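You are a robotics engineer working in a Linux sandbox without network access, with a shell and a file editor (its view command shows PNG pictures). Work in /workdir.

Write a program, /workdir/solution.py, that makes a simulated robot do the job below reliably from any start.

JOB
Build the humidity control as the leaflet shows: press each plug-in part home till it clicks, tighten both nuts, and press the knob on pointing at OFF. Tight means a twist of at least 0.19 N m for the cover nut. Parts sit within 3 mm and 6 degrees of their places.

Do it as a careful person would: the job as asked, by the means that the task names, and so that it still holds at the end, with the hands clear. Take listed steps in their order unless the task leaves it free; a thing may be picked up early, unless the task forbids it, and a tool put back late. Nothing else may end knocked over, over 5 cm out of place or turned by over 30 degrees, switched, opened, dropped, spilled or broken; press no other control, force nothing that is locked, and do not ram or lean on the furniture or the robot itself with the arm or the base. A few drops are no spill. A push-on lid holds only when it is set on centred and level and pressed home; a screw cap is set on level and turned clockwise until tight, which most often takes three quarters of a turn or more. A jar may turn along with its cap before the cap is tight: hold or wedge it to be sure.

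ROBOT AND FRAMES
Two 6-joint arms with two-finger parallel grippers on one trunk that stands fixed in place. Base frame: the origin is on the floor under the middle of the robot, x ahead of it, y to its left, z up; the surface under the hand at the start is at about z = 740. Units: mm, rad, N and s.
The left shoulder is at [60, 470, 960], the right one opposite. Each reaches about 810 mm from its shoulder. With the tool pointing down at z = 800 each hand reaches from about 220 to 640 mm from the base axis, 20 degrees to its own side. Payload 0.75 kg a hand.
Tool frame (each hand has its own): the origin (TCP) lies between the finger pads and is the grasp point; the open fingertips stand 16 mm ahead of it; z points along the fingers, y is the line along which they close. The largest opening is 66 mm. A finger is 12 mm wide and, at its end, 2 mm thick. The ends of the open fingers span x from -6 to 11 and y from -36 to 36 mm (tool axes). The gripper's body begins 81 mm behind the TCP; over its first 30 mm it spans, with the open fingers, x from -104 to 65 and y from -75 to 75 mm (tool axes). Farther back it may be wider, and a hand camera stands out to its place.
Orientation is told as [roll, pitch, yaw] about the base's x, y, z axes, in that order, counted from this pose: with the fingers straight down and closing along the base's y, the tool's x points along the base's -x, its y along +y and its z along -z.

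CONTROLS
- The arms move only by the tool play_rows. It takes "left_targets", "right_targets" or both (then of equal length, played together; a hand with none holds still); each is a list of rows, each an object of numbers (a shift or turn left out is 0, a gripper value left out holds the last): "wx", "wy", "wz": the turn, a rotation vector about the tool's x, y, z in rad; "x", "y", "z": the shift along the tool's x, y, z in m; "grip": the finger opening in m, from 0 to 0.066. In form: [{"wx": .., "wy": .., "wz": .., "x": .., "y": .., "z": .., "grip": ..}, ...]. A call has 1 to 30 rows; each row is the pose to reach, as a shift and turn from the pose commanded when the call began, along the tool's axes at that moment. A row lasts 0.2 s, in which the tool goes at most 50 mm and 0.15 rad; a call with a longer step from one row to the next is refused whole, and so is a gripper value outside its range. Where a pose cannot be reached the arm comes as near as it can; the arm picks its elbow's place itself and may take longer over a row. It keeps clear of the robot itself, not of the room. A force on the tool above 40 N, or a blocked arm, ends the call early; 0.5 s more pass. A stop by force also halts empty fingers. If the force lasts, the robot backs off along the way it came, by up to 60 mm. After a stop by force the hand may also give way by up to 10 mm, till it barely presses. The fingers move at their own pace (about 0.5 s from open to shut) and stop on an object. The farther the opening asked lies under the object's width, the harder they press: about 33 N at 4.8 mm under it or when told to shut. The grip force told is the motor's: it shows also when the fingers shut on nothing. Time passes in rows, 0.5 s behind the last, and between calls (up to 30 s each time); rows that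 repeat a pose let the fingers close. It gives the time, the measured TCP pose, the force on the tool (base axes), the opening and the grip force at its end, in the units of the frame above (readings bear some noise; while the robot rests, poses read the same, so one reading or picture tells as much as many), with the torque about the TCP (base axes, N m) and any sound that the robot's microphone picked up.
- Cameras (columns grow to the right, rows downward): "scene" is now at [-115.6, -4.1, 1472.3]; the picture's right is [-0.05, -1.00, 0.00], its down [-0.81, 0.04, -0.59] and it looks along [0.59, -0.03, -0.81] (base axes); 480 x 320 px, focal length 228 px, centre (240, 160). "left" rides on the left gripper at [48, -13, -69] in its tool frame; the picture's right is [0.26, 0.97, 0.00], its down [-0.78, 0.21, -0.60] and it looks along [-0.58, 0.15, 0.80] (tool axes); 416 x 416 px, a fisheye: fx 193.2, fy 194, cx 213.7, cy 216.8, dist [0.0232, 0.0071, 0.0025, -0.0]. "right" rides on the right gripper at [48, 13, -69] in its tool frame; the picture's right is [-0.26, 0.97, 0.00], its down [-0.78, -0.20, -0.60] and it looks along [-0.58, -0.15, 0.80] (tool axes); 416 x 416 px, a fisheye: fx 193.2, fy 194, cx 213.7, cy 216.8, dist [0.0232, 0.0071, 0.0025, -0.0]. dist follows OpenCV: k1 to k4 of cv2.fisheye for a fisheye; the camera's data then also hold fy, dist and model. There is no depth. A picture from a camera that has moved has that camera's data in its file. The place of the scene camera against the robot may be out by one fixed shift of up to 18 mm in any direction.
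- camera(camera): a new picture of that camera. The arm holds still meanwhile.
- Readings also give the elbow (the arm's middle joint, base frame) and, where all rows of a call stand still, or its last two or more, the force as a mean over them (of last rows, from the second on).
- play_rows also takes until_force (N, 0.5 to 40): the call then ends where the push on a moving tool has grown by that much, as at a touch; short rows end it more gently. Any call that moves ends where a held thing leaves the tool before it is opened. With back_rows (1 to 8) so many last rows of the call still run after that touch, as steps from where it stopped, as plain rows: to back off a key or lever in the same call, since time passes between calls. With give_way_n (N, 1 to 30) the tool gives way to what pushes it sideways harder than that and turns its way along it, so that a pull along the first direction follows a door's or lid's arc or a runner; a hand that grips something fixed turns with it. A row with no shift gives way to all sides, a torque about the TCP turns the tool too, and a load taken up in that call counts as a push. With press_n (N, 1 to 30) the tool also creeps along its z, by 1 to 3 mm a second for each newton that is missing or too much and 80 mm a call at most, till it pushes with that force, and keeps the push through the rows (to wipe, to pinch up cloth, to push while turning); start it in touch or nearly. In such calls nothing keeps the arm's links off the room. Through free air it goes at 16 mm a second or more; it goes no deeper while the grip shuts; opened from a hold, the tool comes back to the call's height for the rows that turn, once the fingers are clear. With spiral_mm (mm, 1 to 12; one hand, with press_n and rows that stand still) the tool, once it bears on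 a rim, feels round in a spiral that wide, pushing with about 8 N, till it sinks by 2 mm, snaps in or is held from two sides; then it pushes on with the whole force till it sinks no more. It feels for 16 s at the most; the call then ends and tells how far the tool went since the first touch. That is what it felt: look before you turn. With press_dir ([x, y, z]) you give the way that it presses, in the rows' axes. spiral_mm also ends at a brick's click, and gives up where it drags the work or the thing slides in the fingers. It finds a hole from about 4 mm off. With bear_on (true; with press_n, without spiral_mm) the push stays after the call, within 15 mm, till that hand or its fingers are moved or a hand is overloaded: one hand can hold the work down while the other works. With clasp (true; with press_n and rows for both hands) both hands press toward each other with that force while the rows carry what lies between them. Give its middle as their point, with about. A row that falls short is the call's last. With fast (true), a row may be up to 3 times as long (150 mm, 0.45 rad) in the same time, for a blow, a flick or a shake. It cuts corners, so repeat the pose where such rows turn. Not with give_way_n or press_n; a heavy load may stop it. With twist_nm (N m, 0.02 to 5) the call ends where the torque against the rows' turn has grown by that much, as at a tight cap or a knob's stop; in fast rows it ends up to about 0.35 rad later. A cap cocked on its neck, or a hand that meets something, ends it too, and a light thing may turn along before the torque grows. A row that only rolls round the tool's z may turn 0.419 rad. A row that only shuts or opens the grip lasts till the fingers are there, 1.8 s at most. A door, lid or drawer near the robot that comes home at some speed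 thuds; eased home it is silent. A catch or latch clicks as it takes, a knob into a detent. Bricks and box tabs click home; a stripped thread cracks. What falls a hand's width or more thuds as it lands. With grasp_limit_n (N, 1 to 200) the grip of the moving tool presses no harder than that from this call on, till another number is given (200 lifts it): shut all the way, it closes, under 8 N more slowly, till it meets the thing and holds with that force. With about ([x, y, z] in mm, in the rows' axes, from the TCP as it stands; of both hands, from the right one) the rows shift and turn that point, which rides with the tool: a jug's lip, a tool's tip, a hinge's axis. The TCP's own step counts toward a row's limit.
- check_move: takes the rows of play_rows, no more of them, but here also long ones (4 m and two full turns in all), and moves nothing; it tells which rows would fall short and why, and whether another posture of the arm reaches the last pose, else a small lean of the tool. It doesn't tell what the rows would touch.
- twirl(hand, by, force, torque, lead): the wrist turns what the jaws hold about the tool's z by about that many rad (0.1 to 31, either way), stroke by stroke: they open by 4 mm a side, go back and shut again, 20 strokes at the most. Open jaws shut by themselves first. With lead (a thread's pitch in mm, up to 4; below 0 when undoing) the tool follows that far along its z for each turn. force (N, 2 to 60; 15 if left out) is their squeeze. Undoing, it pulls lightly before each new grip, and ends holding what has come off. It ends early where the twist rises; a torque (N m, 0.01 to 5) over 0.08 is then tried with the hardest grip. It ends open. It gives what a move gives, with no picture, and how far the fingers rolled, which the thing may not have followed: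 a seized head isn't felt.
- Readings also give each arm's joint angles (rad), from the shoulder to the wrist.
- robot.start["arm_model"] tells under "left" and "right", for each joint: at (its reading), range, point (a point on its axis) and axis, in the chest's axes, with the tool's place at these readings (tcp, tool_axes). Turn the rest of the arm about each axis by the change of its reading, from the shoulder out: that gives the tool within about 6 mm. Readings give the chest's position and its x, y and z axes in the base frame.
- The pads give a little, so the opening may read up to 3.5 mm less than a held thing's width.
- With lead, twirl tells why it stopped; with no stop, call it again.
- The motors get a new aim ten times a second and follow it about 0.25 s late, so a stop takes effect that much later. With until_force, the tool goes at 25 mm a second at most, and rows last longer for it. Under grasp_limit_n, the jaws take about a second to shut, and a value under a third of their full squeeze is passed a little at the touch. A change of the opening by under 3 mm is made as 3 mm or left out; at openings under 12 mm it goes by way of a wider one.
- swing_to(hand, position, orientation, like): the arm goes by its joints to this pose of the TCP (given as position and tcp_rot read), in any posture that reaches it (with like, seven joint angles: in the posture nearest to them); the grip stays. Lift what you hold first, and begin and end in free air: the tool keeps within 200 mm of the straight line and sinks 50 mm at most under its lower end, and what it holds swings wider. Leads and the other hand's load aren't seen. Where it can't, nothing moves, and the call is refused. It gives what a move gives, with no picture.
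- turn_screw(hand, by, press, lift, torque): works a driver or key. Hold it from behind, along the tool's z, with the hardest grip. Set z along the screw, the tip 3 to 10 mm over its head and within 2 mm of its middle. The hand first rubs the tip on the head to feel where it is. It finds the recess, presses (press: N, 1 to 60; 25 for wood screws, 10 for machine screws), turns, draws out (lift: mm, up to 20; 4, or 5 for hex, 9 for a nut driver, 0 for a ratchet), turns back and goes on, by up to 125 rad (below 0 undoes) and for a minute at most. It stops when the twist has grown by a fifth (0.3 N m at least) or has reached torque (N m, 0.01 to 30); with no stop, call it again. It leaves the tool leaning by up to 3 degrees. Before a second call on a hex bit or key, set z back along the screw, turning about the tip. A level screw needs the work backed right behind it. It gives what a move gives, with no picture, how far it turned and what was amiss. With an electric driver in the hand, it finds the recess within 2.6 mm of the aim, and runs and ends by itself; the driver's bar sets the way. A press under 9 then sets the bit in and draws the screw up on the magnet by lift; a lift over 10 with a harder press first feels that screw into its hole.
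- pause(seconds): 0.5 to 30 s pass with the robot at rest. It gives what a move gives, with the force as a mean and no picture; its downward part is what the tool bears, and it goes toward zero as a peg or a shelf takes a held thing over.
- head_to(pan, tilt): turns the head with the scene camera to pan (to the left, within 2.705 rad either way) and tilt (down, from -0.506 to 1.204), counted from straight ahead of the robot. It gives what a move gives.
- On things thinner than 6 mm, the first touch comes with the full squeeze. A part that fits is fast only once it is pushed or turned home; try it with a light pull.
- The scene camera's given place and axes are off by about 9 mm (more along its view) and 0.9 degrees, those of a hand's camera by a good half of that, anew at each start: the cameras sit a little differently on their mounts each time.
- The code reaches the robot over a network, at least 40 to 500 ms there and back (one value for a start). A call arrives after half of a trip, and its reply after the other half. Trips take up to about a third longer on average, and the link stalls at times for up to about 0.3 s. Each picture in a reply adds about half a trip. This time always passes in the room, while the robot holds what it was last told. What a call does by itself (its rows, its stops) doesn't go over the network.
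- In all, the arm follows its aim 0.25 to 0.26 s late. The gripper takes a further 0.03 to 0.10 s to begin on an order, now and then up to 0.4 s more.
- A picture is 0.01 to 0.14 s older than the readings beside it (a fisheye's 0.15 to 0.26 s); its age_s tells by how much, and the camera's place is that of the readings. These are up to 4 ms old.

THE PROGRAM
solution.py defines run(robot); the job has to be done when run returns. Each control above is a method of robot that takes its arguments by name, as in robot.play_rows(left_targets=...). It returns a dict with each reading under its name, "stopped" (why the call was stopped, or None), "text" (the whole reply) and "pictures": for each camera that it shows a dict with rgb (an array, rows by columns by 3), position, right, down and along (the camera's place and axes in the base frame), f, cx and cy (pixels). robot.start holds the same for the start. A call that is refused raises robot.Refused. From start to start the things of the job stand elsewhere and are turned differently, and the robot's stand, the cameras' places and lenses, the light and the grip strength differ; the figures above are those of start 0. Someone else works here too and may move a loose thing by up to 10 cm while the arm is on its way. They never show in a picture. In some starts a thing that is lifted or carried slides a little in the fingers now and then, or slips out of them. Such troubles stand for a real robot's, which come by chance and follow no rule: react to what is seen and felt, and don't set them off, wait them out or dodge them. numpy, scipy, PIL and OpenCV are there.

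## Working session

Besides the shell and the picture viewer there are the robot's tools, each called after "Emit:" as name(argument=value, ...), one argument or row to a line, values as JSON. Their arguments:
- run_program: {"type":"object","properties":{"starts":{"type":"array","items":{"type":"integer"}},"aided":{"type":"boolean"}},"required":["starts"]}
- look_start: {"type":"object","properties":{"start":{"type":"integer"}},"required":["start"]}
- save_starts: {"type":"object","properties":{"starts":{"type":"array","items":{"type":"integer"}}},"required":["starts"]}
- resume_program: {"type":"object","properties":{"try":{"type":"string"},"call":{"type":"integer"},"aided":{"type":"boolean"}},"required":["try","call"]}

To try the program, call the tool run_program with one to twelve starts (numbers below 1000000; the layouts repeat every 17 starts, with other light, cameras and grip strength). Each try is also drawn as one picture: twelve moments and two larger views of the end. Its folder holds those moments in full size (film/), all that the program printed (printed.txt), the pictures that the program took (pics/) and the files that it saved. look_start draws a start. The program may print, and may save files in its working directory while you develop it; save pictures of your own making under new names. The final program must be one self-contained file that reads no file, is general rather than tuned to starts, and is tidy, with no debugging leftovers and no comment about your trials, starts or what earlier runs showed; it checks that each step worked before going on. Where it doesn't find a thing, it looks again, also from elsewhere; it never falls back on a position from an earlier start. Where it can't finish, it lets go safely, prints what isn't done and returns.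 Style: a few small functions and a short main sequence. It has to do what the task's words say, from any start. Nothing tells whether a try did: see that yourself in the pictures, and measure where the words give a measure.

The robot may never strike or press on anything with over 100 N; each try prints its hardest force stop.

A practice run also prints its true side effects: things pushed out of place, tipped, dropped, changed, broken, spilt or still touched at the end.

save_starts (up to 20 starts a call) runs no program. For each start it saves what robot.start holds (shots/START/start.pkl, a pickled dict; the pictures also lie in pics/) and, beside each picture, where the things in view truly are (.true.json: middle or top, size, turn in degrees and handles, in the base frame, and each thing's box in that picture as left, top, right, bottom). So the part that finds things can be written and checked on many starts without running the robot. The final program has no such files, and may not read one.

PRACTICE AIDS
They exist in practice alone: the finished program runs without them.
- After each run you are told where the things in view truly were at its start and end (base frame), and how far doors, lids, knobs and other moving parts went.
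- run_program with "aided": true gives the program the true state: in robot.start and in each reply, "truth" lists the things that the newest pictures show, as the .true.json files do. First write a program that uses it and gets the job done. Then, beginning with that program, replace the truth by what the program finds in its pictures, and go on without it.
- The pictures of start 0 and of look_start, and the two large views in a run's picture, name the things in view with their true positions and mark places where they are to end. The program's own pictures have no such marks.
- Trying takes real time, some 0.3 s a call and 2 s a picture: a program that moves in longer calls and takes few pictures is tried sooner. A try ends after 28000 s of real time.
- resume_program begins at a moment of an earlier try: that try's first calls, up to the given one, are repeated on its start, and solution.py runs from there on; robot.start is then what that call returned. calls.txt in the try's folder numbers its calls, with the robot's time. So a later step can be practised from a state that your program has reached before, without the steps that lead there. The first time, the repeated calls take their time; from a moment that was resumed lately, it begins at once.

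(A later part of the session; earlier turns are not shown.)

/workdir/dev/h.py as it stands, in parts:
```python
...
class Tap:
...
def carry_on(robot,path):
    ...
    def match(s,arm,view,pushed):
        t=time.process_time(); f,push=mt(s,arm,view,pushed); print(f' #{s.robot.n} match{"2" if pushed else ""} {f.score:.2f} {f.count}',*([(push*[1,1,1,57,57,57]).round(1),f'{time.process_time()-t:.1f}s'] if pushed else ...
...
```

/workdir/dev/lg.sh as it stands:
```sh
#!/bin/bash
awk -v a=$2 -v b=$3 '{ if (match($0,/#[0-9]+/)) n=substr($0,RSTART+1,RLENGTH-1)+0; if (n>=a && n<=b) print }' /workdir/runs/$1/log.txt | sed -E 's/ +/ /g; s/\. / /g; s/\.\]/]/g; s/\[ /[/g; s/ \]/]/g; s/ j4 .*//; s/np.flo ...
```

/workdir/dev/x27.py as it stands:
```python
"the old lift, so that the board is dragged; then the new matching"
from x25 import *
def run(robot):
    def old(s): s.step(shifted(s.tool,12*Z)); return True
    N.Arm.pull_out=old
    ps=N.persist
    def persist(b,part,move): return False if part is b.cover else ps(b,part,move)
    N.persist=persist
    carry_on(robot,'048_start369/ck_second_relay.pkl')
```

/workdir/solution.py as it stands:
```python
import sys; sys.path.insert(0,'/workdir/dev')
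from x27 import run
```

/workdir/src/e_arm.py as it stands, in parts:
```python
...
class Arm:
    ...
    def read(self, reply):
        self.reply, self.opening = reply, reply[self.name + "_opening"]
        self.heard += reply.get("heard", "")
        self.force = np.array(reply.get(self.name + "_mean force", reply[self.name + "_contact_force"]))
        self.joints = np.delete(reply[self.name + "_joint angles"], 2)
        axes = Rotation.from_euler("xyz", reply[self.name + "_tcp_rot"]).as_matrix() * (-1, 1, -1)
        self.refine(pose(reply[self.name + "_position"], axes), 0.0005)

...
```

```bash
cd /workdir && cat src/b_models.py; cat dev/pf.py
```

```text
# ---------------------------------------------------------------- the kit and the gripper, as measured
# The working frame has its origin on top of the kit board's middle, x away from the robot and y to the left.
# Every part has its origin at the middle of its underside, and these same axes once it is fitted.

WOOD, POCKET, TABLE_GREY, BOARD_GREEN = (190, 160, 113), (164, 124, 85), (140, 149, 148), (44, 92, 58)
WHITE, BLACK, SLOT, NAVY, SLATE = (220, 214, 200), (54, 52, 48), (65, 65, 62), (63, 72, 77), (72, 81, 86)
STEEL, BRASS, YELLOW = (140, 136, 132), (175, 138, 58), (228, 190, 52)
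RED, PURPLE, GREEN, ORANGE = (205, 62, 54), (135, 84, 162), (80, 170, 98), (236, 134, 61)
BLUE, GREY = (62, 113, 184), (168, 171, 174)
BACKDROP = np.array([170.0, 160.0, 135.0])
LENS_CIRCLE = 222

TABLE_TOP, BOARD_SIZE, LEAFLET_FROM, WALL_HEIGHT = -12, (320, 760), 215, 400
CASE_PLACE, STAND_PLACE, PCB_LEVEL, COVER_LEVEL = (45, 0, 0), (70, 255, 8), 12, 7.5
STUDS, STUD_TOP, SOCKET_FLOOR, COVER_TOP, KNOB_LEVEL = (86, -86), 71, 3.6, 52, 64.5
SHAFT_DEPTH, THREAD, TIGHT, STROKE_OPENING = 10, 4, 0.21, 37
KNOB_HEIGHT, FOOT, FINGERTIP, PINCH = 19.8, 6, 15, np.array([3.7, 0, 13.5])

FUSE, SENSOR, RELAY, PLUG = (9, 22, 24), (14, 26, 32), (28, 22, 35), (13, 28, 26)
PLUG_INS = [("red fuse", FUSE, RED, (-2, 30)), ("purple fuse", FUSE, PURPLE, (-2, 60)),
            ("sensor", SENSOR, WHITE, (-4, -48)),
            ("first relay", RELAY, YELLOW, (36, -5)), ("second relay", RELAY, YELLOW, (36, -52)),
            ("green plug", PLUG, GREEN, (-43, 60)), ("orange plug", PLUG, ORANGE, (-43, 20)),
            ("blue plug", PLUG, BLUE, (-43, -20)), ("grey plug", PLUG, GREY, (-43, -60))]
POCKETS = [(325, RELAY), (265, RELAY), (195, FUSE), (145, FUSE), (80, SENSOR),
           (-80, PLUG), (-140, PLUG), (-200, PLUG), (-260, PLUG)]


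def kit_shape():
    solids = [block(0, 0, *BOARD_SIZE, (TABLE_TOP, 0), WOOD), block(-148.8, 0, 12.5, 120, (0, 0.1), WHITE)]
    for y, (depth, width, _) in POCKETS:
        solids += frame(-95, y, depth - 2.3, width - 2.3, 5.2, (0, 6), POCKET)
    for side in (-1, 1):
        solids.append(block(STAND_PLACE[0], STAND_PLACE[1] + side * 60, 130, 8, (0, STAND_PLACE[2]), POCKET))
        solids.append(block(CASE_PLACE[0], side * 106.3, 39.5, 11.8, (0, 5.5), NAVY))
        solids += [block(CASE_PLACE[0] + end * 71.4, side * 74.5, 11.8, 27.5, (0, 5.5), NAVY) for end in (-1, 1)]
    return Shape(solids)


def case_shape():
    solids = [block(0, 0, 129, 199, (0, 4), WHITE)] + frame(0, 0, 123.5, 193, 3.5, (0, 17.3), WHITE)
    for y in STUDS:
        solids += [disc(0, y, 4.2, (4, 54), BRASS), disc(0, y, 3.1, (54, STUD_TOP), BRASS)]
    return Shape(solids + [disc(x, y, 5, (4, PCB_LEVEL), WHITE) for x in (-48, 48) for y in (-80, 0, 80)])


def pcb_shape():
    solids = [block(0, 0, 120, 190, (0, 1.5), BOARD_GREEN), block(37, 52, 29, 35, (1.5, 29), NAVY),
              disc(0, 0, 11, (1.5, 19.5), STEEL), disc(0, 0, 3, (19.5, 70), STEEL)]
    for _, size, colour, (x, y) in PLUG_INS:
        solids += frame(x, y, size[0] - 3.5, size[1] - 3.5, 2.4, (1.5, 9.2), BLACK if size == RELAY else colour)
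    solids += [disc(0, y, 4.8, (1.5, 1.55), SLOT) for y in STUDS]
    return Shape(solids + [disc(x, y, 4, (1.5, 12.3), BLACK) for x, y in ((-24, 84), (32, -83.5), (45, -83.5))])


def plug_in_shape(size, colour):
    depth, width, height = size
    foot_colour = {FUSE: STEEL, RELAY: BLACK}.get(size, colour)
    foot = np.vstack([block(0, 0, depth - 4 - 2 * cut, width - 4 - 2 * cut, (1 - cut, FOOT), colour)[0]
                      for cut in (0, 1)])
    solids = [block(0, 0, depth - 0.35, width - 0.35, (FOOT + 0.2, height - 0.15), colour), (foot, foot_colour)]
    if size == PLUG:
        solids += [block(0, y, depth - 0.3, 4.5, (10.3, 14.8), SLOT) for y in (-8, 0, 8)]
    if size == SENSOR:
        solids += [block(0, y, depth - 0.3, 1.6, (18, height - 0.1), SLOT) for y in (-8, -4, 0, 4, 8)]
    return Shape(solids, 0.5)


def cover_shape():
    top = (COVER_TOP, COVER_TOP + 0.05)
    return Shape([block(0, 0, 138, 208, (0, COVER_TOP), WHITE), disc(0, 0, 24.3, (COVER_TOP, 63.2), WHITE, 24),
                  disc(0, 0, 4.1, (63, 63.25), BLACK, 12), block(-55, 0, 22, 200, top, NAVY)]
                 + [disc(0, y, 3.6, top, BLACK, 12) for y in STUDS])


def nut_shape():
    return Shape([disc(0, 0, 12.35, (3, 12.7), BRASS, 24), disc(0, 0, 7.3, (0, 3), BRASS),
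                  disc(0, 0, 3.2, (-0.05, 12.75), BLACK, 12)], 0.5)


def knob_shape():
    return Shape([disc(0, 0, 15.6, (0, KNOB_HEIGHT), SLATE, 24),
                  box((-1.4, 1.4), (3, 15.2), (KNOB_HEIGHT, KNOB_HEIGHT + 0.6), WHITE)], 0.5)


def finger_solids(opening):
    """The wedges, and the knuckles behind them, in the tool's frame."""
    tip = [(x, y, FINGERTIP) for x in (-1.3, 8.7) for y in (0, 1.3)]
    wedge = np.array(tip + [(18.2, 5, -35), (18.4, 23.2, -35), (-26, 7, -55), (-26, 23, -55)])
    roll = disc(15.4, -48.5, 9.7, (5.3, 29.7), BLACK)[0][:, [0, 2, 1]]
    foot = box((-22, 16.2), (5.9, 29), (-85, -52), BLACK)[0]
    return [[((points + Y * opening / 2) * (1, side, 1), BLACK) for points in group for side in (-1, 1)]
            for group in ([wedge], [roll, foot])]


def palm_solids(camera):
    """The rail, the motor, the wrist and the two camera housings, in the tool's frame."""
    return [box((-32, 22), (-76, 76), (-108, -81), BLACK), disc(0, 0, 48, (-225, -108), BLACK),
            box((-106, -30), (-24, 24), (-145, -92), BLACK),
            box((20, 67), (camera[1] - 18, camera[1] + 18), (-104, -62), BLACK)]


TABLE = Shape([block(100, 0, 1000, 1600, (-40, TABLE_TOP), TABLE_GREY)], 500)
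KIT = kit_shape()
WALLS = Shape([box((LEAFLET_FROM - 3, 500), (-250, 250), (TABLE_TOP, WALL_HEIGHT), WHITE),
               box((-500, -345), (-700, 700), (TABLE_TOP, WALL_HEIGHT), BLACK)], 500)
import sys,glob,cv2,json,numpy as np
from u import *
ims=[]
for spec in sys.argv[2:]:
    d,a,b=spec.split(':'); d=glob.glob(f'/workdir/runs/{d}')[0]
    fs=sorted(glob.glob(d+'/pics/*.png'),key=lambda f:int(f.split('/')[-1].split('_')[0]))
    fs=[f for f in fs if not f.split('/')[-1].startswith('000')]
    calls=[int(l.split()[0]) for l in open(d+'/calls.txt') if 'camera' in l]
    print(len(fs),len(calls))
    for f,n in zip(fs,calls):
        if int(a)<=n<=int(b):
            ims.append(label(cv2.imread(f)[:,:,::-1].copy(),d[-3:]+f' #{n}'))
            j=json.load(open(f.replace('.png','.json'))); print(d[-3:],n,f.split('/')[-1],np.round(j['position'],1))
save('a',grid(ims,int(sys.argv[1])))
```

```bash
cd /workdir && grep -n -E "hold|true-est|PLAN|:|snap" runs/052_start369/log.txt | cut -c1-170 | sed -n 141,200p; dev/lg.sh 052_start369 975 1000 170; cd dev; python pf.py 3 052_start369:974:1030
```

```text
544: #1103 true-est [-4.3  0.8  0.9] tilt 1 1 yaw 89.0 -90
554: #1116 hold [0.63 0.63] True [ 0.3  0.1 -0.2 -0.3  0.8  0.5] drift [ 0.2 -0.4 -0.8]
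555: #1116 true-est [-3.7  1.2  1.7] tilt 1 1 yaw 89.0 -90
566: #1131 hold [0.64 0.64] True [ 2.5  0.   0.5  0.2  1.  -0.2] drift [ 0.4 -0.4  0.5]
567: #1131 true-est [-3.8  1.1  0.8] tilt 1 1 yaw 88.0 -91
572:   #1137  {'heard': 'snap'} [0.24, 0.08, 17.02]
577:grey plug: done
579:Not done: cover, left nut, right nut, knob
 #978 match 0.57 1238
 #978 hold [0.63 0.63] True [-0.6 -0.3 1.2 0.4 -0.9 0.5] drift [1.2 -0.9 -0.2]
 #978 true-est [-4 1.4 0.3] tilt 1 1 yaw 88.0 -90
 #980 settled in 2 [0.8 0.3 -1.2 0 0.1 0.2]
 #983 settled in 3 [-0 1.9 -0.4 0.2 0.4 0.3]
 #984 settled in 1 [-0.1 0.9 0.3 0.1 0.2 0.3]
 #985 match 0.53 1120
 #985 match2 0.54 1093 [2.2 -0.1 1.1 0.2 0.1 0.1] 6.2s
 #985 hold [0.64 0.65] True [0 -0.1 -0 0.5 0.2 -0.2] drift [1.2 0.1 1]
 #985 true-est [-4.6 0.9 -1.2] tilt 1 1 yaw 89.0 -90
 #988 settled in 3 [-0.1 0.3 -0.4 -0.3 -0.2 -0.2]
 #989 push 3 [-4 -5 11] went [0.5 0.6 -0.2 0.3 0.1 0.1] at [2.5 -59.2 23.1]
 #990 push 3 [-3 -4 8] went [0.2 0.2 0 -0 0.2 0] at [2.6 -59 23.1]
 #991 push 9 [-3 -4 16] went [0.2 0.2 -0.1 0.2 0 -0] at [2.7 -58.7 23]
 #992 push 13 [-5 -6 21] went [0.3 0.1 -0.2 0.2 0.2 -0.1] at [3 -58.5 22.8]
 #993 push 0 [-1 -1 1] went [0 0.7 0.7 0.2 0.3 -0] at [2.9 -57.7 23.4]
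 #994 push 0 [-1 -2 2] went [0.2 -0 -0.1 -0.2 0.2 0] at [2.9 -57.8 23.3]
 #998 settled in 3 [0 0.6 0 -0.1 0.3 -0.3]
 #999 match 0.54 1049
 #999 match2 0.55 923 [2.2 -1.6 -1.3 -0.1 0.2 -0.1] 6.1s
 #999 hold [0.6 0.6] True [-0.1 -0.2 0.1 0.3 -0.3 -0] drift [1.2 -1.1 -0.7]
 #999 true-est [-5.1 2.2 0.6] tilt 0 1 yaw 89.0 -91
60 127Traceback (most recent call last):
  File "/workdir/dev/pf.py", line 14, in <module>
    save('a',grid(ims,int(sys.argv[1])))
             ~~~~^^^^^^^^^^^^^^^^^^^^^^
  File "/workdir/dev/u.py", line 32, in grid
    h=max(i.shape[0] for i in ims); w=max(i.shape[1] for i in ims)
ValueError: max() iterable argument is empty
```

```bash
cd /workdir/dev && ls ../runs/052_start369 | tr '\n' ' ' | cut -c1-1500; cat mg.py; python mg.py 052_start369 3 400 0974h 0978h 0985h 1028h 1116h 1131h
```

```text
calls.txt ck_blue_plug.pkl ck_cover.pkl ck_green_plug.pkl ck_grey_plug.pkl ck_orange_plug.pkl film film.png log.txt my_0462c.png my_0473h.png my_0478h.png my_0482h.png my_0488h.png my_0505h.png my_0522h.png my_0538h.png my_0551h.png my_0565h.png my_0582h.png my_0599h.png my_0603h.png my_0608h.png my_0623h.png my_0640h.png my_0656h.png my_0673h.png my_0684h.png my_0699h.png my_0711h.png my_0716h.png my_0718h.png my_0725c.png my_0729c.png my_0737h.png my_0741h.png my_0750h.png my_0765h.png my_0781h.png my_0795h.png my_0811h.png my_0826h.png my_0841h.png my_0859h.png my_0864h.png my_0871h.png my_0887c.png my_0899h.png my_0904h.png my_0908h.png my_0926c.png my_0938h.png my_0942h.png my_0947h.png my_0966c.png my_0974h.png my_0978h.png my_0985h.png my_0999h.png my_1014h.png my_1028h.png my_1044h.png my_1061h.png my_1077h.png my_1094h.png my_1098h.png my_1103h.png my_1116h.png my_1131h.png pics printed.txt solution.py 
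import sys,cv2,glob; from u import *
d,cols,size=sys.argv[1],int(sys.argv[2]),int(sys.argv[3]); ims=[]
for n in sys.argv[4:]:
    for f in sorted(glob.glob(f'/workdir/runs/{d}/my_{n}.png')): im=cv2.imread(f)[:,:,::-1]; ims.append(label(cv2.resize(im,(size,size*im.shape[0]//im.shape[1]),interpolation=cv2.INTER_AREA),f.split('my_')[1][:-4]))
save('a',grid(ims,cols))
```

View /workdir/v/a.png

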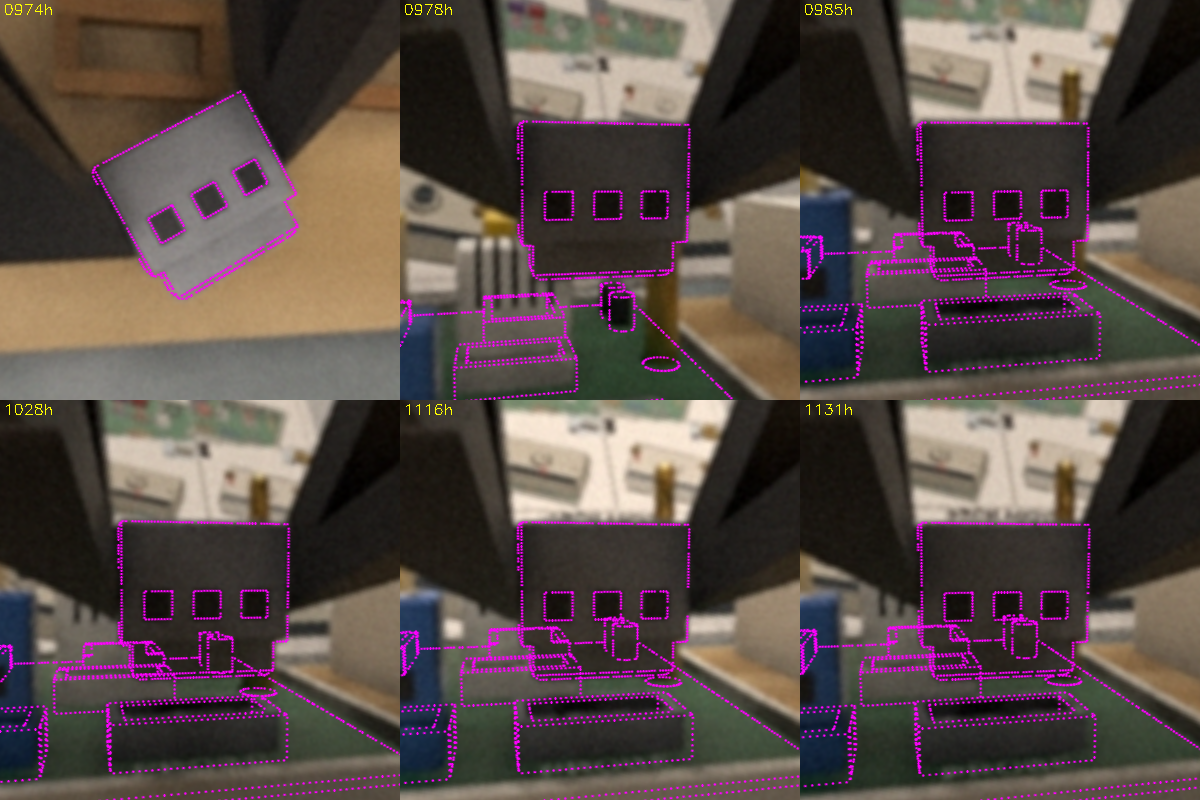

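```bash
cd /workdir && cat > /tmp/an.py <<'E'
import glob,re,collections,numpy as np
tab=collections.defaultdict(list)
for f in sorted(glob.glob('/workdir/runs/048_start*/log.txt')):
    st=f.split('start')[1].split('/')[0]; cur=None; sc=[]; land=0
    for l in open(f):
        m=re.match(r'#\d+ PLAN (.*?) (left|right) ',l)
        if m: cur=m.group(1)
        m=re.search(r'hold \[\s*([\d.]+)\s+([\d.]+)\s*\]',l)
        if m: sc.append(max(float(m.group(1)),float(m.group(2))))
        if re.search(r' push 9 ',l): land+=1
        m=re.match(r'(.*): done',l)
        if m: tab[m.group(1)].append((st,land,min(sc) if sc else 0,sc[-1] if sc else 0)); sc=[]; land=0
for k,v in tab.items():
    print(f'{k:14}',' '.join(f'{l:2}/{lo:.2f}' for s,l,lo,la in v))
E
python /tmp/an.py
```

```text
circuit board   0/0.70  0/0.55  0/0.64  0/0.63  0/0.61  0/0.65  0/0.54  0/0.62  0/0.74  0/0.66  0/0.68  0/0.70
red fuse        1/0.86  3/0.60  1/0.61  1/0.78  2/0.60  1/0.86  1/0.57  1/0.73  2/0.57  1/0.75  1/0.78  1/0.75
purple fuse     1/0.80  1/0.68  4/0.60  1/0.50  6/0.55  5/0.75  1/0.51  2/0.55  2/0.51  1/0.54  1/0.50  1/0.68
sensor          2/0.78  1/0.64  1/0.83  1/0.80  1/0.82  1/0.75  1/0.60  2/0.78  2/0.77  6/0.71  1/0.76  9/0.83
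first relay     2/0.71  1/0.67  1/0.71  1/0.89  1/0.83  1/0.65 11/0.58  1/0.82  4/0.55  1/0.86  1/0.82  5/0.86
second relay    1/0.73  1/0.76  1/0.77  1/0.77  2/0.69  1/0.71  4/0.74  1/0.81  1/0.76  3/0.79  3/0.81  1/0.69
green plug      2/0.67  1/0.68  2/0.71  2/0.61  1/0.63  1/0.64  1/0.69  1/0.51  1/0.58  2/0.58  1/0.71
orange plug     2/0.69  1/0.71  1/0.80  2/0.73  1/0.62  1/0.73  1/0.70  1/0.84  3/0.74  8/0.71  1/0.72
blue plug       1/0.68  1/0.78  1/0.80 19/0.62  1/0.57  2/0.68  1/0.77  1/0.64  3/0.47  4/0.71  4/0.65
grey plug       1/0.72  1/0.66  2/0.69 17/0.60  1/0.61  1/0.64  1/0.65  2/0.63  3/0.49  3/0.66  1/0.70
cover           0/0.91  0/0.89  0/0.88  0/0.89  0/0.75  0/0.90  0/0.91  0/0.89  0/0.88  0/0.91  0/0.88
left nut        0/0.78  0/0.71  0/0.75  0/0.71  0/0.54  0/0.71  0/0.65  0/0.80  0/0.77  0/0.75  0/0.41
right nut       0/0.56  0/0.66  0/0.69  0/0.64  0/0.67  0/0.49  0/0.60  0/0.71  0/0.54  0/0.64  0/0.74
knob            2/0.80  1/0.65  1/0.73  5/0.76  1/0.79  1/0.80  1/0.65  1/0.61  1/0.71  1/0.72  1/0.62
```

```bash
cd /workdir && cat src/d_kinematics.py; diff -r bak/src_w10b src | head -150
```

```text
# ---------------------------------------------------------------- an arm's joints, and how it differs from its readings

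UPPER_ARM, FOREARM, HAND, ELBOW_SET = 305.8, 300.0, 199.7, 0.1963
LOWEST = np.array([-3.054, -1.815, 0.36, -3.054, 0.2, -3.054])
HIGHEST = np.array([3.054, 1.2217, 3.107, 3.054, 2.199, 3.054])
STIFFNESS, WRIST_FRICTION = np.array([100, 250, 290, 80, 80, 10]), 0.1
SLIDES, PUSH_DOUBT = np.eye(18, 6) * (1, 1, 0, 0, 0, 1), np.linalg.inv(spread(8, 1))


def about(axis, angles):
    angles = np.asarray(angles)
    return turn(np.outer(angles, axis)).reshape(*angles.shape, 3, 3)


def forward(sign, joints):
    """Tool poses in the robot's frame for rows of joint angles; sign is 1 for the right arm, -1 for the left."""
    waist, shoulder, elbow, forearm, wrist, roll = np.moveaxis(joints, -1, 0)
    swung = about(Z, sign * waist)
    upper, lower = swung @ about(Y, shoulder + ELBOW_SET), swung @ about(Y, shoulder + elbow)
    axes = lower @ about(Z, sign * forearm) @ about(Y, wrist) @ about(Z, sign * roll)
    reach = UPPER_ARM * upper[..., 2] + FOREARM * lower[..., 2] + HAND * axes[..., 2]
    return pose(reach + (60, -470 * sign, 960), axes)


def backward(sign, tools):
    """Joint angles for tool poses in the robot's frame; out of reach, the elbow's angle is out of its range."""
    axes = tools[..., :3, :3]
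    x, y, z = np.moveaxis(tools[..., :3, 3] - HAND * axes[..., 2] - (60, -470 * sign, 960), -1, 0)
    span = np.sqrt(x * x + y * y + z * z)
    waist = np.arctan2(y, x)
    lift = np.arccos(np.clip((UPPER_ARM ** 2 + span ** 2 - FOREARM ** 2) / (2 * UPPER_ARM * span), -1, 1))
    bend = np.arccos(np.clip((span ** 2 - UPPER_ARM ** 2 - FOREARM ** 2) / (2 * UPPER_ARM * FOREARM), -1, 1))
    upper = np.arctan2(np.hypot(x, y), z) - lift
    cos, sin = np.cos(waist)[..., None], np.sin(waist)[..., None]
    out, side = cos * axes[..., 0, :] + sin * axes[..., 1, :], cos * axes[..., 1, :] - sin * axes[..., 0, :]
    cos, sin = np.cos(upper + bend)[..., None], np.sin(upper + bend)[..., None]
    below, along = cos * out - sin * axes[..., 2, :], sin * out + cos * axes[..., 2, :]
    return np.stack([sign * waist, upper - ELBOW_SET, bend + ELBOW_SET, sign * np.arctan2(side[..., 2], below[..., 2]),
                     np.arccos(np.clip(along[..., 2], -1, 1)), sign * np.arctan2(along[..., 1], -along[..., 0])], -1)


def jacobian(sign, joints):
    return difference(forward(sign, joints + 1e-5 * np.eye(6)), forward(sign, joints)).T / 1e-5


def slack(joints):
    """How far the joint nearest to an end of its range is from that end."""
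    return np.minimum(joints - LOWEST, HIGHEST - joints).min(-1)


class Calibration:
    """An arm's true place against the kit board, its joint offsets and its camera's seat, learnt from pictures."""

    def __init__(self, sign, base, mount):
        self.sign, self.given_base, self.given_mount = sign, base, mount
        doubts = [25, 25, 8, 0.01, 0.01, 0.03, 0.01, 0.01, 0.015, 0.06, 0.04, 0.06, 5, 5, 5, 0.007, 0.007, 0.007]
        self._begin(np.zeros(18), np.diag(doubts) ** 2)

    def _begin(self, values, covariance):
        self.values, self.covariance, self.sightings = values, covariance, []
        self.first_values, self.prior = values, np.linalg.inv(covariance)
        self.base, self.offsets, self.mount = self._unpack(values)

    def follow(self, push):
        """Go on from what has been learnt, after the kit board has slid by about that twist."""
        self._begin(self.values + SLIDES @ push, self.covariance + SLIDES @ PUSH_DOUBT @ SLIDES.T / 9)

    def _unpack(self, values):
        return twisted(self.given_base, values[:6], np.zeros(3)), values[6:12], twisted(self.given_mount, values[12:])

    def tool(self, joints):
        return self.base @ forward(self.sign, joints + self.offsets)

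    def joints(self, tools):
        return backward(self.sign, inverse(self.base) @ tools) - self.offsets

    def _cameras(self, values, joints):
        """Camera poses: against the kit board for a row of joint angles, against the fingers for a row of NaN."""
        base, offsets, mount = self._unpack(values)
        tools = base @ forward(self.sign, np.nan_to_num(joints) + offsets)
        return np.where(np.isnan(joints[:, :1, None]), mount, tools @ mount)

    def _linear(self, joints):
        cameras = self._cameras(self.values, joints)
        nudged = [difference(self._cameras(self.values + 1e-5 * step, joints), cameras) for step in np.eye(18)]
        return cameras, np.stack(nudged, -1) / 1e-5

    def expect(self, joints, pushed):
        """The camera's pose at these joint angles and its covariance, which is wider if the kit board was pushed."""
        [camera], [slopes] = self._linear(joints[None])
        covariance = self.covariance + pushed * SLIDES @ PUSH_DOUBT @ SLIDES.T
        return camera, slopes @ covariance @ slopes.T + np.linalg.inv(spread(0.5, 0.12))

    def learn(self, joints, camera, information):
        trust = np.linalg.inv(np.linalg.inv(information + spread(100, 30)) + np.linalg.inv(spread(0.4, 0.1)))
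        self.sightings.append((joints, camera, trust))
        joints, seen, trust = map(np.array, zip(*self.sightings))
        for first in (True, False, False):
            cameras, slopes = self._linear(joints)
            misses = difference(seen, cameras)
            weights = 1 / (1 + np.einsum("ni,nij,nj->n", misses, trust, misses) / 20)
            weights[-1] = 1 if first else weights[-1]
            pulls = weights[:, None, None] * slopes.transpose(0, 2, 1) @ trust
            self.covariance = np.linalg.inv((pulls @ slopes).sum(0) + self.prior)
            pull = np.einsum("nki,ni->k", pulls, misses) - self.prior @ (self.values - self.first_values)
            self.values = self.values + self.covariance @ pull
        self.base, self.offsets, self.mount = self._unpack(self.values)
diff -r bak/src_w10b/a_geometry.py src/a_geometry.py
7a8
> import copy
diff -r bak/src_w10b/d_kinematics.py src/d_kinematics.py
8a9
> SLIDES, PUSH_DOUBT = np.eye(18, 6) * (1, 1, 0, 0, 0, 1), np.linalg.inv(spread(8, 1))
57,61c58,68
<         self.prior = np.r_[25, 25, 8, 0.01, 0.01, 0.03, 0.01, 0.01, 0.015, 0.06, 0.04, 0.06,
<                            5, 5, 5, 0.007, 0.007, 0.007] ** -2.0
<         self.values, self.covariance = np.zeros(18), np.diag(1 / self.prior)
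<         self.sightings = []
<         self.base, self.offsets, self.mount = self._unpack(self.values)
---
>         doubts = [25, 25, 8, 0.01, 0.01, 0.03, 0.01, 0.01, 0.015, 0.06, 0.04, 0.06, 5, 5, 5, 0.007, 0.007, 0.007]
>         self._begin(np.zeros(18), np.diag(doubts) ** 2)
> 
>     def _begin(self, values, covariance):
>         self.values, self.covariance, self.sightings = values, covariance, []
>         self.first_values, self.prior = values, np.linalg.inv(covariance)
>         self.base, self.offsets, self.mount = self._unpack(values)
> 
>     def follow(self, push):
>         """Go on from what has been learnt, after the kit board has slid by about that twist."""
>         self._begin(self.values + SLIDES @ push, self.covariance + SLIDES @ PUSH_DOUBT @ SLIDES.T / 9)
83,86c90,94
<     def expect(self, joints):
<         """The camera's pose at these joint angles, and the information matrix of that."""
<         cameras, slopes = self._linear(joints[None])
<         return cameras[0], np.linalg.inv(slopes[0] @ self.covariance @ slopes[0].T + np.linalg.inv(spread(0.5, 0.12)))
---
>     def expect(self, joints, pushed):
>         """The camera's pose at these joint angles and its covariance, which is wider if the kit board was pushed."""
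>         [camera], [slopes] = self._linear(joints[None])
>         covariance = self.covariance + pushed * SLIDES @ PUSH_DOUBT @ SLIDES.T
>         return camera, slopes @ covariance @ slopes.T + np.linalg.inv(spread(0.5, 0.12))
98,99c106,107
<             self.covariance = np.linalg.inv((pulls @ slopes).sum(0) + np.diag(self.prior))
<             pull = np.einsum("nki,ni->k", pulls, misses) - self.prior * self.values
---
>             self.covariance = np.linalg.inv((pulls @ slopes).sum(0) + self.prior)
>             pull = np.einsum("nki,ni->k", pulls, misses) - self.prior @ (self.values - self.first_values)
diff -r bak/src_w10b/e_arm.py src/e_arm.py
146,147c146,158
<     def bear_down(self, aims, force, **options):
<         self.play(aims, press_n=force, press_dir=(-forward(self.sign, self.aim)[2, :3]).tolist(), **options)
---
>     def pull_out(self):
>         """Lift the load by the depth of a pocket, giving way sideways where it binds. Returns whether it came up."""
>         clear = self.tool[2, 3] + FOOT + 1
>         for _ in range(6):
>             level = self.tool[2, 3]
>             self.step(shifted(self.tool, 4.5 * Z))
>             for _ in range(3):
>                 if self.tool[2, 3] < level + 2 and np.hypot(*self.force[:2]) > 5:
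>                     relief = 0.5 * self.force[:2] @ jacobian(self.sign, self.joints)[:2] / 1000 / STIFFNESS
>                     self.play([np.minimum(self.aim + relief, HIGHEST - 0.002)] * 3)
>             if self.tool[2, 3] > clear:
>                 return True
>         return False
150a162
>         down = -forward(self.sign, self.aim)[2, :3]
152c164
<             self.bear_down([self.aim] * 3, 8, spiral_mm=width)
---
>             self.play([self.aim] * 3, press_n=8, press_dir=down.tolist(), spiral_mm=width)
diff -r bak/src_w10b/f_parts.py src/f_parts.py
51a52,55
>     def is_in_pocket(self):
>         """Whether a plug-in part stands on its foot, as in a pocket or a socket."""
>         return len(self.twins) == 2 and self.pose[2, 2] > 0.9
> 
diff -r bak/src_w10b/i_bench.py src/i_bench.py
75d74
<         view.camera, prior = arm.model.expect(arm.joints)
79,86c78,85
<             prior = np.linalg.inv(np.linalg.inv(prior) + np.linalg.inv(spread(0.8, 0.2)) * (not arm.load.small))
<         marks = [part for part in (self.case, self.pcb, self.cover)
<                  if part.pose is not None and part is not arm.load and (part.fitted or part is self.pcb)]
<         kit, *others = self.things(*marks)
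<         mm, rad = np.sqrt(np.diag(np.linalg.inv(prior))).reshape(2, 3).max(1)
<         reach = float(np.clip(500 * (mm / max(view.camera[2, 3], 80) + rad), 5, 32))
<         group = [kit] + [(part.shape, part.pose) for part in marks]
<         fit = locate(view, group, others, prior, reach, 1 + int(reach) // 3)
---
>         fit, _ = self.match(arm, view, pushed=False)
>         if fit.score < 0.55 and fit.count > 150:
>             other_view = copy.copy(view)
>             other, push = self.match(arm, other_view, pushed=True)
>             if other.score > max(fit.score + 0.1, 0.52) and other.count > 150 and np.hypot(*push[:2]) > 2.5:
>                 fit, view = other, other_view
>                 for each in self.arms:
>                     each.model.follow(push)
91a91,104
> 
>     def match(self, arm, view, pushed):
>         """Place a view by the kit board and the large parts fixed on it; returns the fit, and the board's slide."""
>         expected, covariance = arm.model.expect(arm.joints, pushed)
>         if arm.load and not arm.load.small:
>             covariance = covariance + np.linalg.inv(spread(0.8, 0.2))
>         marks = [part for part in (self.case, self.pcb, self.cover)
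>                  if part.pose is not None and part is not arm.load and (part.fitted or part is self.pcb)]
>         kit, *others = self.things(*marks)
>         mm, rad = np.sqrt(np.diag(covariance)).reshape(2, 3).max(1)
>         view.camera, reach = expected, float(np.clip(500 * (mm / max(expected[2, 3], 80) + rad), 5, 32))
>         group = [kit] + [(part.shape, part.pose) for part in marks]
>         fit = locate(view, group, others, np.linalg.inv(covariance), reach, 1 + int(reach) // 3)
>         return fit, difference(view.camera @ inverse(expected), np.eye(4))
diff -r bak/src_w10b/j_moves.py src/j_moves.py
27,28c27,32
<     for height in (12, LIFT - 12):
<         arm.step(shifted(arm.tool, height * Z))
---
>     if not part.is_in_pocket():
>         arm.step(shifted(arm.tool, 12 * Z))
>     elif not arm.pull_out():
>         arm.load = None
>         raise Setback(f"the {part.name} is caught in its pocket")
>     arm.step(shifted(arm.tool, (LIFT - 12) * Z))
```

```bash
cd /workdir && grep -n -E "FOLLOW|match2" runs/05[012]_start369/log.txt | cut -c1-140 | head -60; grep -n "pull_out" runs/05*_start369/log.txt | head -20
```

```text
runs/051_start369/log.txt:17: #473 match2 0.62 551 [ 2.2 -4.  -0.9 -0.1 -0.   0.4] 0.2s
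runs/051_start369/log.txt:18:#473 FOLLOW [ 2.2 -4.  -0.9 -0.1 -0.   0.4]
runs/052_start369/log.txt:17: #473 match2 0.62 560 [ 2.3 -3.4 -0.8 -0.1  0.   0.4] 0.2s
runs/052_start369/log.txt:18:#473 FOLLOW [ 2.3 -3.4 -0.8 -0.1  0.   0.4]
runs/052_start369/log.txt:25: #478 match2 0.68 592 [ 3.3 -3.  -1.5 -0.1 -0.   0.5] 0.2s
runs/052_start369/log.txt:26:#478 FOLLOW [ 3.3 -3.  -1.5 -0.1 -0.   0.5]
runs/052_start369/log.txt:438: #985 match2 0.54 1093 [ 2.2 -0.1  1.1  0.2  0.1  0.1] 6.2s
runs/052_start369/log.txt:450: #999 match2 0.55 923 [ 2.2 -1.6 -1.3 -0.1  0.2 -0.1] 6.1s
runs/052_start369/log.txt:464: #1014 match2 0.56 852 [ 0.2 -1.  -1.8  0.1  0.   0.5] 5.9s
runs/052_start369/log.txt:476: #1028 match2 0.56 849 [ 1.1 -1.3 -1.3  0.1  0.   0.2] 5.8s
runs/052_start369/log.txt:490: #1044 match2 0.56 884 [ 0.5 -0.7 -0.7  0.1 -0.   0.3] 5.1s
runs/052_start369/log.txt:504: #1061 match2 0.55 882 [ 0.7 -1.  -0.8  0.1  0.   0.2] 5.6s
runs/052_start369/log.txt:518: #1077 match2 0.54 930 [ 0.5 -0.4 -0.2  0.1 -0.   0.3] 6.1s
runs/052_start369/log.txt:542: #1103 match2 0.55 925 [ 0.1 -0.5 -0.1  0.1 -0.   0.2] 5.0s
runs/052_start369/log.txt:565: #1131 match2 0.56 938 [ 1.2 -1.2  0.2  0.1 -0.1  0.2] 4.7s
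runs/051_start369/log.txt:12: #468 pull_out True 1 [-1.2  1.4  0.6  0.6  0.   0.2]
runs/052_start369/log.txt:12: #468 pull_out True 1 [-1.1  2.   0.6  0.7  0.2 -0.1]
runs/052_start369/log.txt:239: #735 pull_out True 1 [-1.3  0.1  7.3  0.2  0.5 -0.4]
```

```bash
cd /workdir && cat > dev/x28.py <<'E'
"the new lift, from the moment before the plug bound"
from x25 import *
def run(robot):
    ps=N.persist
    def persist(b,part,move): return False if part is b.cover else ps(b,part,move)
    N.persist=persist
    carry_on(robot,'048_start369/ck_second_relay.pkl')
E
printf "import sys; sys.path.insert(0,'/workdir/dev')\nfrom x28 import run\n" > solution.py; cat dev/n.py; head -3 runs/052_start369/calls.txt | cut -c1-200
```

```text
"final-style code plus dev helpers"
import glob,pickle,json,time
for f in sorted(glob.glob('/workdir/src/[a-y]_*.py')): exec(compile(open(f).read(),f,'exec'))
from u import load_pic,save,grid,label,bright
import u
np.set_printoptions(precision=2,suppress=True,linewidth=170)
def truth(st):
    T={}
    for c in['scene','left','right']:
        for t in json.load(open(f'/workdir/shots/{st%17}/pics/000_{c}.true.json'))['things']:
            if not any(t['centre']==o['centre'] for o in T.get(t['name'],[])): T.setdefault(t['name'],[]).append(t)
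    return T
def kit_of(st): return np.array([*truth(st)['control kit board'][0]['centre'][:2],752])
def as_pic(v):
    return dict(rgb=v.rgb.astype(np.uint8),position=v.camera[:3,3],right=v.camera[:3,0],down=v.camera[:3,1],along=v.camera[:3,2],f=v.focal[0],fy=v.focal[1],cx=v.centre[0],cy=v.centre[1],dist=v.dist,model='fisheye' if v.dist is not None else None)
def draw(view,things,s=2,others=[],sp=3):
    im=np.ascontiguousarray(cv2.resize(view.rgb,None,fx=s,fy=s,interpolation=cv2.INTER_CUBIC).clip(0,255).astype(np.uint8))
    for sh,at in things:
        i,px,ac,st,ew=visible_edges(view,sh,at,[t for t in things+others if t[1] is not at],sp)
        for p in px: cv2.circle(im,tuple(np.round(((p+.5)*s-.5)*8).astype(int)),6,(255,0,255),-1,cv2.LINE_AA,3)
    return im
def overlay(v,things,c,half,n=260):
    w=View(u.virt(as_pic(v),c,half,n)); im=np.ascontiguousarray(w.rgb.clip(0,255).astype(np.uint8))
    for s,at in things:
        i,px,ac,st,ew=visible_edges(v,s,at,[],1.2)
        for p in w.project(apply(at,s.points[i])): cv2.circle(im,tuple(np.round(np.clip(p,-99,999)*8).astype(int)),5,(255,0,255),-1,cv2.LINE_AA,3)
    return im
STARTS=list(range(17))+[17,20,34,1000]
1 1.6 s swing_to
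2 2.7 s swing_to
3 6.9 s play_rows
```

Emit:
resume_program(
  try="048_start369",
  call=458,
  aided=true,
)

```text
start 369: the program ran to its end; ended at 937 s after 149 calls; force stops 0; side effects: none; picture: runs/053_start369/film.png
truly, at the start (base frame, mm): circuit board middle [540.0, 295.0, 796.0], turned -90.0 degrees; control cover middle [540.0, -215.0, 783.0], turned -90.0 degrees; plug-in relay middle [293.0, 440.0, 754.0], turned 143.0 degrees; plug-in relay middle [327.0, 120.0, 763.0], turned 107.0 degrees; purple fuse middle [394.0, 173.0, 764.0], turned -8.0 degrees; red fuse middle [330.0, 22.0, 756.0], turned -44.0 degrees; humidity sensor middle [428.0, 175.0, 759.0], turned 92.0 degrees; green terminal plug middle [375.0, -160.0, 765.0], turned -90.0 degrees; orange terminal plug middle [344.0, -35.0, 758.0], turned -118.0 degrees; blue terminal plug middle [339.0, -231.0, 758.0], turned 64.0 degrees; grey terminal plug middle [343.0, -104.0, 758.0], turned 119.0 degrees; cover nut middle [406.0, -316.0, 758.0], turned -97.0 degrees; cover nut middle [312.0, -310.0, 758.0], turned -96.0 degrees; control knob middle [375.0, 40.0, 762.0], turned -20.0 degrees; control kit board middle [470.0, 40.0, 750.0], turned -90.0 degrees; control case middle [515.0, 40.0, 787.0], turned -90.0 degrees
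truly, at the end (base frame, mm): circuit board middle [514.0, 40.0, 800.0], turned -90.0 degrees; control cover middle [540.0, -215.0, 783.0], turned -90.0 degrees; plug-in relay middle [550.0, -12.0, 786.0], turned 88.0 degrees; plug-in relay middle [550.0, 35.0, 786.0], turned 89.0 degrees; purple fuse middle [513.0, 100.0, 781.0], turned -91.0 degrees; red fuse middle [513.0, 70.0, 780.0], turned 88.0 degrees; humidity sensor middle [510.0, -8.0, 784.0], turned 90.0 degrees; green terminal plug middle [472.0, 101.0, 781.0], turned -89.0 degrees; orange terminal plug middle [472.0, 61.0, 781.0], turned 89.0 degrees; blue terminal plug middle [471.0, 20.0, 781.0], turned 91.0 degrees; grey terminal plug middle [472.0, -20.0, 781.0], turned 91.0 degrees; cover nut middle [406.0, -316.0, 758.0], turned -97.0 degrees; cover nut middle [312.0, -310.0, 758.0], turned -96.0 degrees; control knob middle [375.0, 40.0, 762.0], turned -20.0 degrees
```

```bash
cd /workdir && grep -n -E "pull_out|FOLLOW|match2|PLAN|: |snap|push 9" runs/053_start369/log.txt | cut -c1-150 | head -40
```

```text
1:circuit board: done
2:red fuse: done
3:purple fuse: done
4:sensor: done
5:first relay: done
6:second relay: done
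7:#458 PLAN green plug left [ -95. -200.   13.] tilts 45.0 45.0 pinch [-0.  0. 16.] [ 1. -0. -0.] cam up 0.7 o 22 sl 0.49 True
12: #472 pull_out True 4 [ 1.4  0.6  7.6 -0.1 -0.1  0.6]
16:#474 PLAN green plug left held tilts 45.0 45.0 pinch [-0. -1. 15.] [1. 0. 0.] cam up 0.7 o 21 sl 0.48 True
29: #490 push 9 [ 0.  0. 11.] went [ 0.   0.1 -1.5  0.1 -0.3 -0.1] at [ 2.9 60.5 19.5] j4 [-0.02 -0.01]
31:   #492  {'heard': 'snap'} [-1.41, 0.14, 28.29]
36:green plug: done
37:#497 PLAN orange plug left [-126.  -75.    6.] tilts 45.0 45.0 pinch [ 0. -0. 16.] [-0. -1.  0.] cam up 0.7 o 37 sl 0.43 True
45:#509 PLAN orange plug left held tilts 45.0 45.0 pinch [ 1. -0. 17.] [-0. -1.  0.] cam up 0.7 o 36 sl 0.44 True
58: #524 push 9 [ 1. -1. 10.] went [ 0.1  0.1 -1.5 -0.3  0.1 -0.2] at [ 2.1 19.3 20.6] j4 [0.02 0.  ]
59:   #525  {'heard': 'snap'} [1.67, -2.4, 19.09]
64:orange plug: done
65:#530 PLAN blue plug right [-131. -271.    7.] tilts 40.0 50.0 pinch [ 0.  0. 16.] [-0. -1. -0.] cam up 0.8 o 37 sl 0.22 True
73:#548 PLAN blue plug right held tilts 40.0 51.0 pinch [ 2. -0. 18.] [ 0. -1.  0.] cam up 0.8 o 36 sl 0.22 True
86: #564 push 9 [-1. -2. 14.] went [ 0.2  0.8 -0.8 -0.2 -0.1  0.5] at [  1.6 -19.2  19.4] j4 [ 0.02 -0.  ]
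87:   #565  {'heard': 'snap'} [0.23, -0.97, 17.06]
92:blue plug: done
93:#570 PLAN grey plug right [-127. -144.    6.] tilts 30.0 60.0 pinch [-2.  0. 16.] [-0.  1.  0.] cam up -0.9 o 37 sl 0.3 True
101:#583 PLAN grey plug right held tilts 31.0 61.0 pinch [-1. -0. 16.] [ 0.  1. -0.] cam up -0.9 o 36 sl 0.29 True
114: #599 push 9 [-1. -1. 14.] went [ 0.2  0.6 -0.6 -0.4  0.1  0.4] at [  2.6 -60.2  21.1] j4 [ 0.02 -0.01]
115:   #600  {'heard': 'snap'} [1.1, 1.2, 16.3]
120:grey plug: done
122:Not done: cover, left nut, right nut, knob
```

```bash
cd /workdir && cp -r src bak/src_w11a && cat src/[a-k]_*.py > solution.py && awk 'length>120' solution.py | wc -l && python - <<'E'
import ast,re,collections
s=open('/workdir/solution.py').read(); t=ast.parse(s)
defs=[]
for n in ast.walk(t):
    if isinstance(n,(ast.FunctionDef,ast.ClassDef)): defs.append(n.name)
for n in t.body:
    if isinstance(n,ast.Assign):
        for x in n.targets:
            defs+=[y.id for y in ast.walk(x) if isinstance(y,ast.Name)]
    if isinstance(n,(ast.Import,ast.ImportFrom)): defs+=[a.asname or a.name for a in n.names]
words=collections.Counter(re.findall(r'\w+',s))
print('once:',[d for d in defs if words[d]<2])
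attrs=set(re.findall(r'self\.(\w+)',s)); print('attrs',[a for a in attrs if len(re.findall(r'\.'+a+r'\b',s))<2])
print([ (n.name,n.end_lineno-n.lineno) for n in ast.walk(t) if isinstance(n,ast.FunctionDef) and n.end_lineno-n.lineno>26])
import builtins
names={n.id for n in ast.walk(t) if isinstance(n,ast.Name) and isinstance(n.ctx,ast.Load)}
bound={n.id for n in ast.walk(t) if isinstance(n,ast.Name) and isinstance(n.ctx,ast.Store)}|set(defs)|{a.arg for a in ast.walk(t) if isinstance(a,ast.arg)}|set(dir(builtins))|{h.name for h in ast.walk(t) if isinstance(h,ast.ExceptHandler)}
print('undefined',names-bound)
E
grep -n -E "open\(|pickle|json|truth|imwrite" solution.py; sed -n 1,25p solution.py; python -c "import solution"; wc -l solution.py
```

```text
0
once: ['run']
attrs ['survey', 'find_all', '_settle', '_hull', '_sample']
[('plan', 43)]
undefined set()
"""Build the humidity control: circuit board, plug-in parts, cover, two nuts and the knob, in the leaflet's order.

The arms' readings are too coarse for the job, so every hand picture is matched to a model of the kit. That tells where
the hand truly is, how the parts lie and how a part sits in the fingers. A planner picks the arm and the grasp, and
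puts a part down for another grasp where one does not do. Clicks, heights and the twist tell whether a step worked.
"""
import contextlib
import copy
import itertools

import cv2
import numpy as np
from scipy.spatial import ConvexHull
from scipy.spatial.transform import Rotation

X, Y, Z = np.eye(3)


# ---------------------------------------------------------------- poses (4 x 4 matrices, mm)

def unit(v):
    return v / np.maximum(np.linalg.norm(v, axis=-1, keepdims=True), 1e-12)


def turn(vector):
1992 solution.py
```

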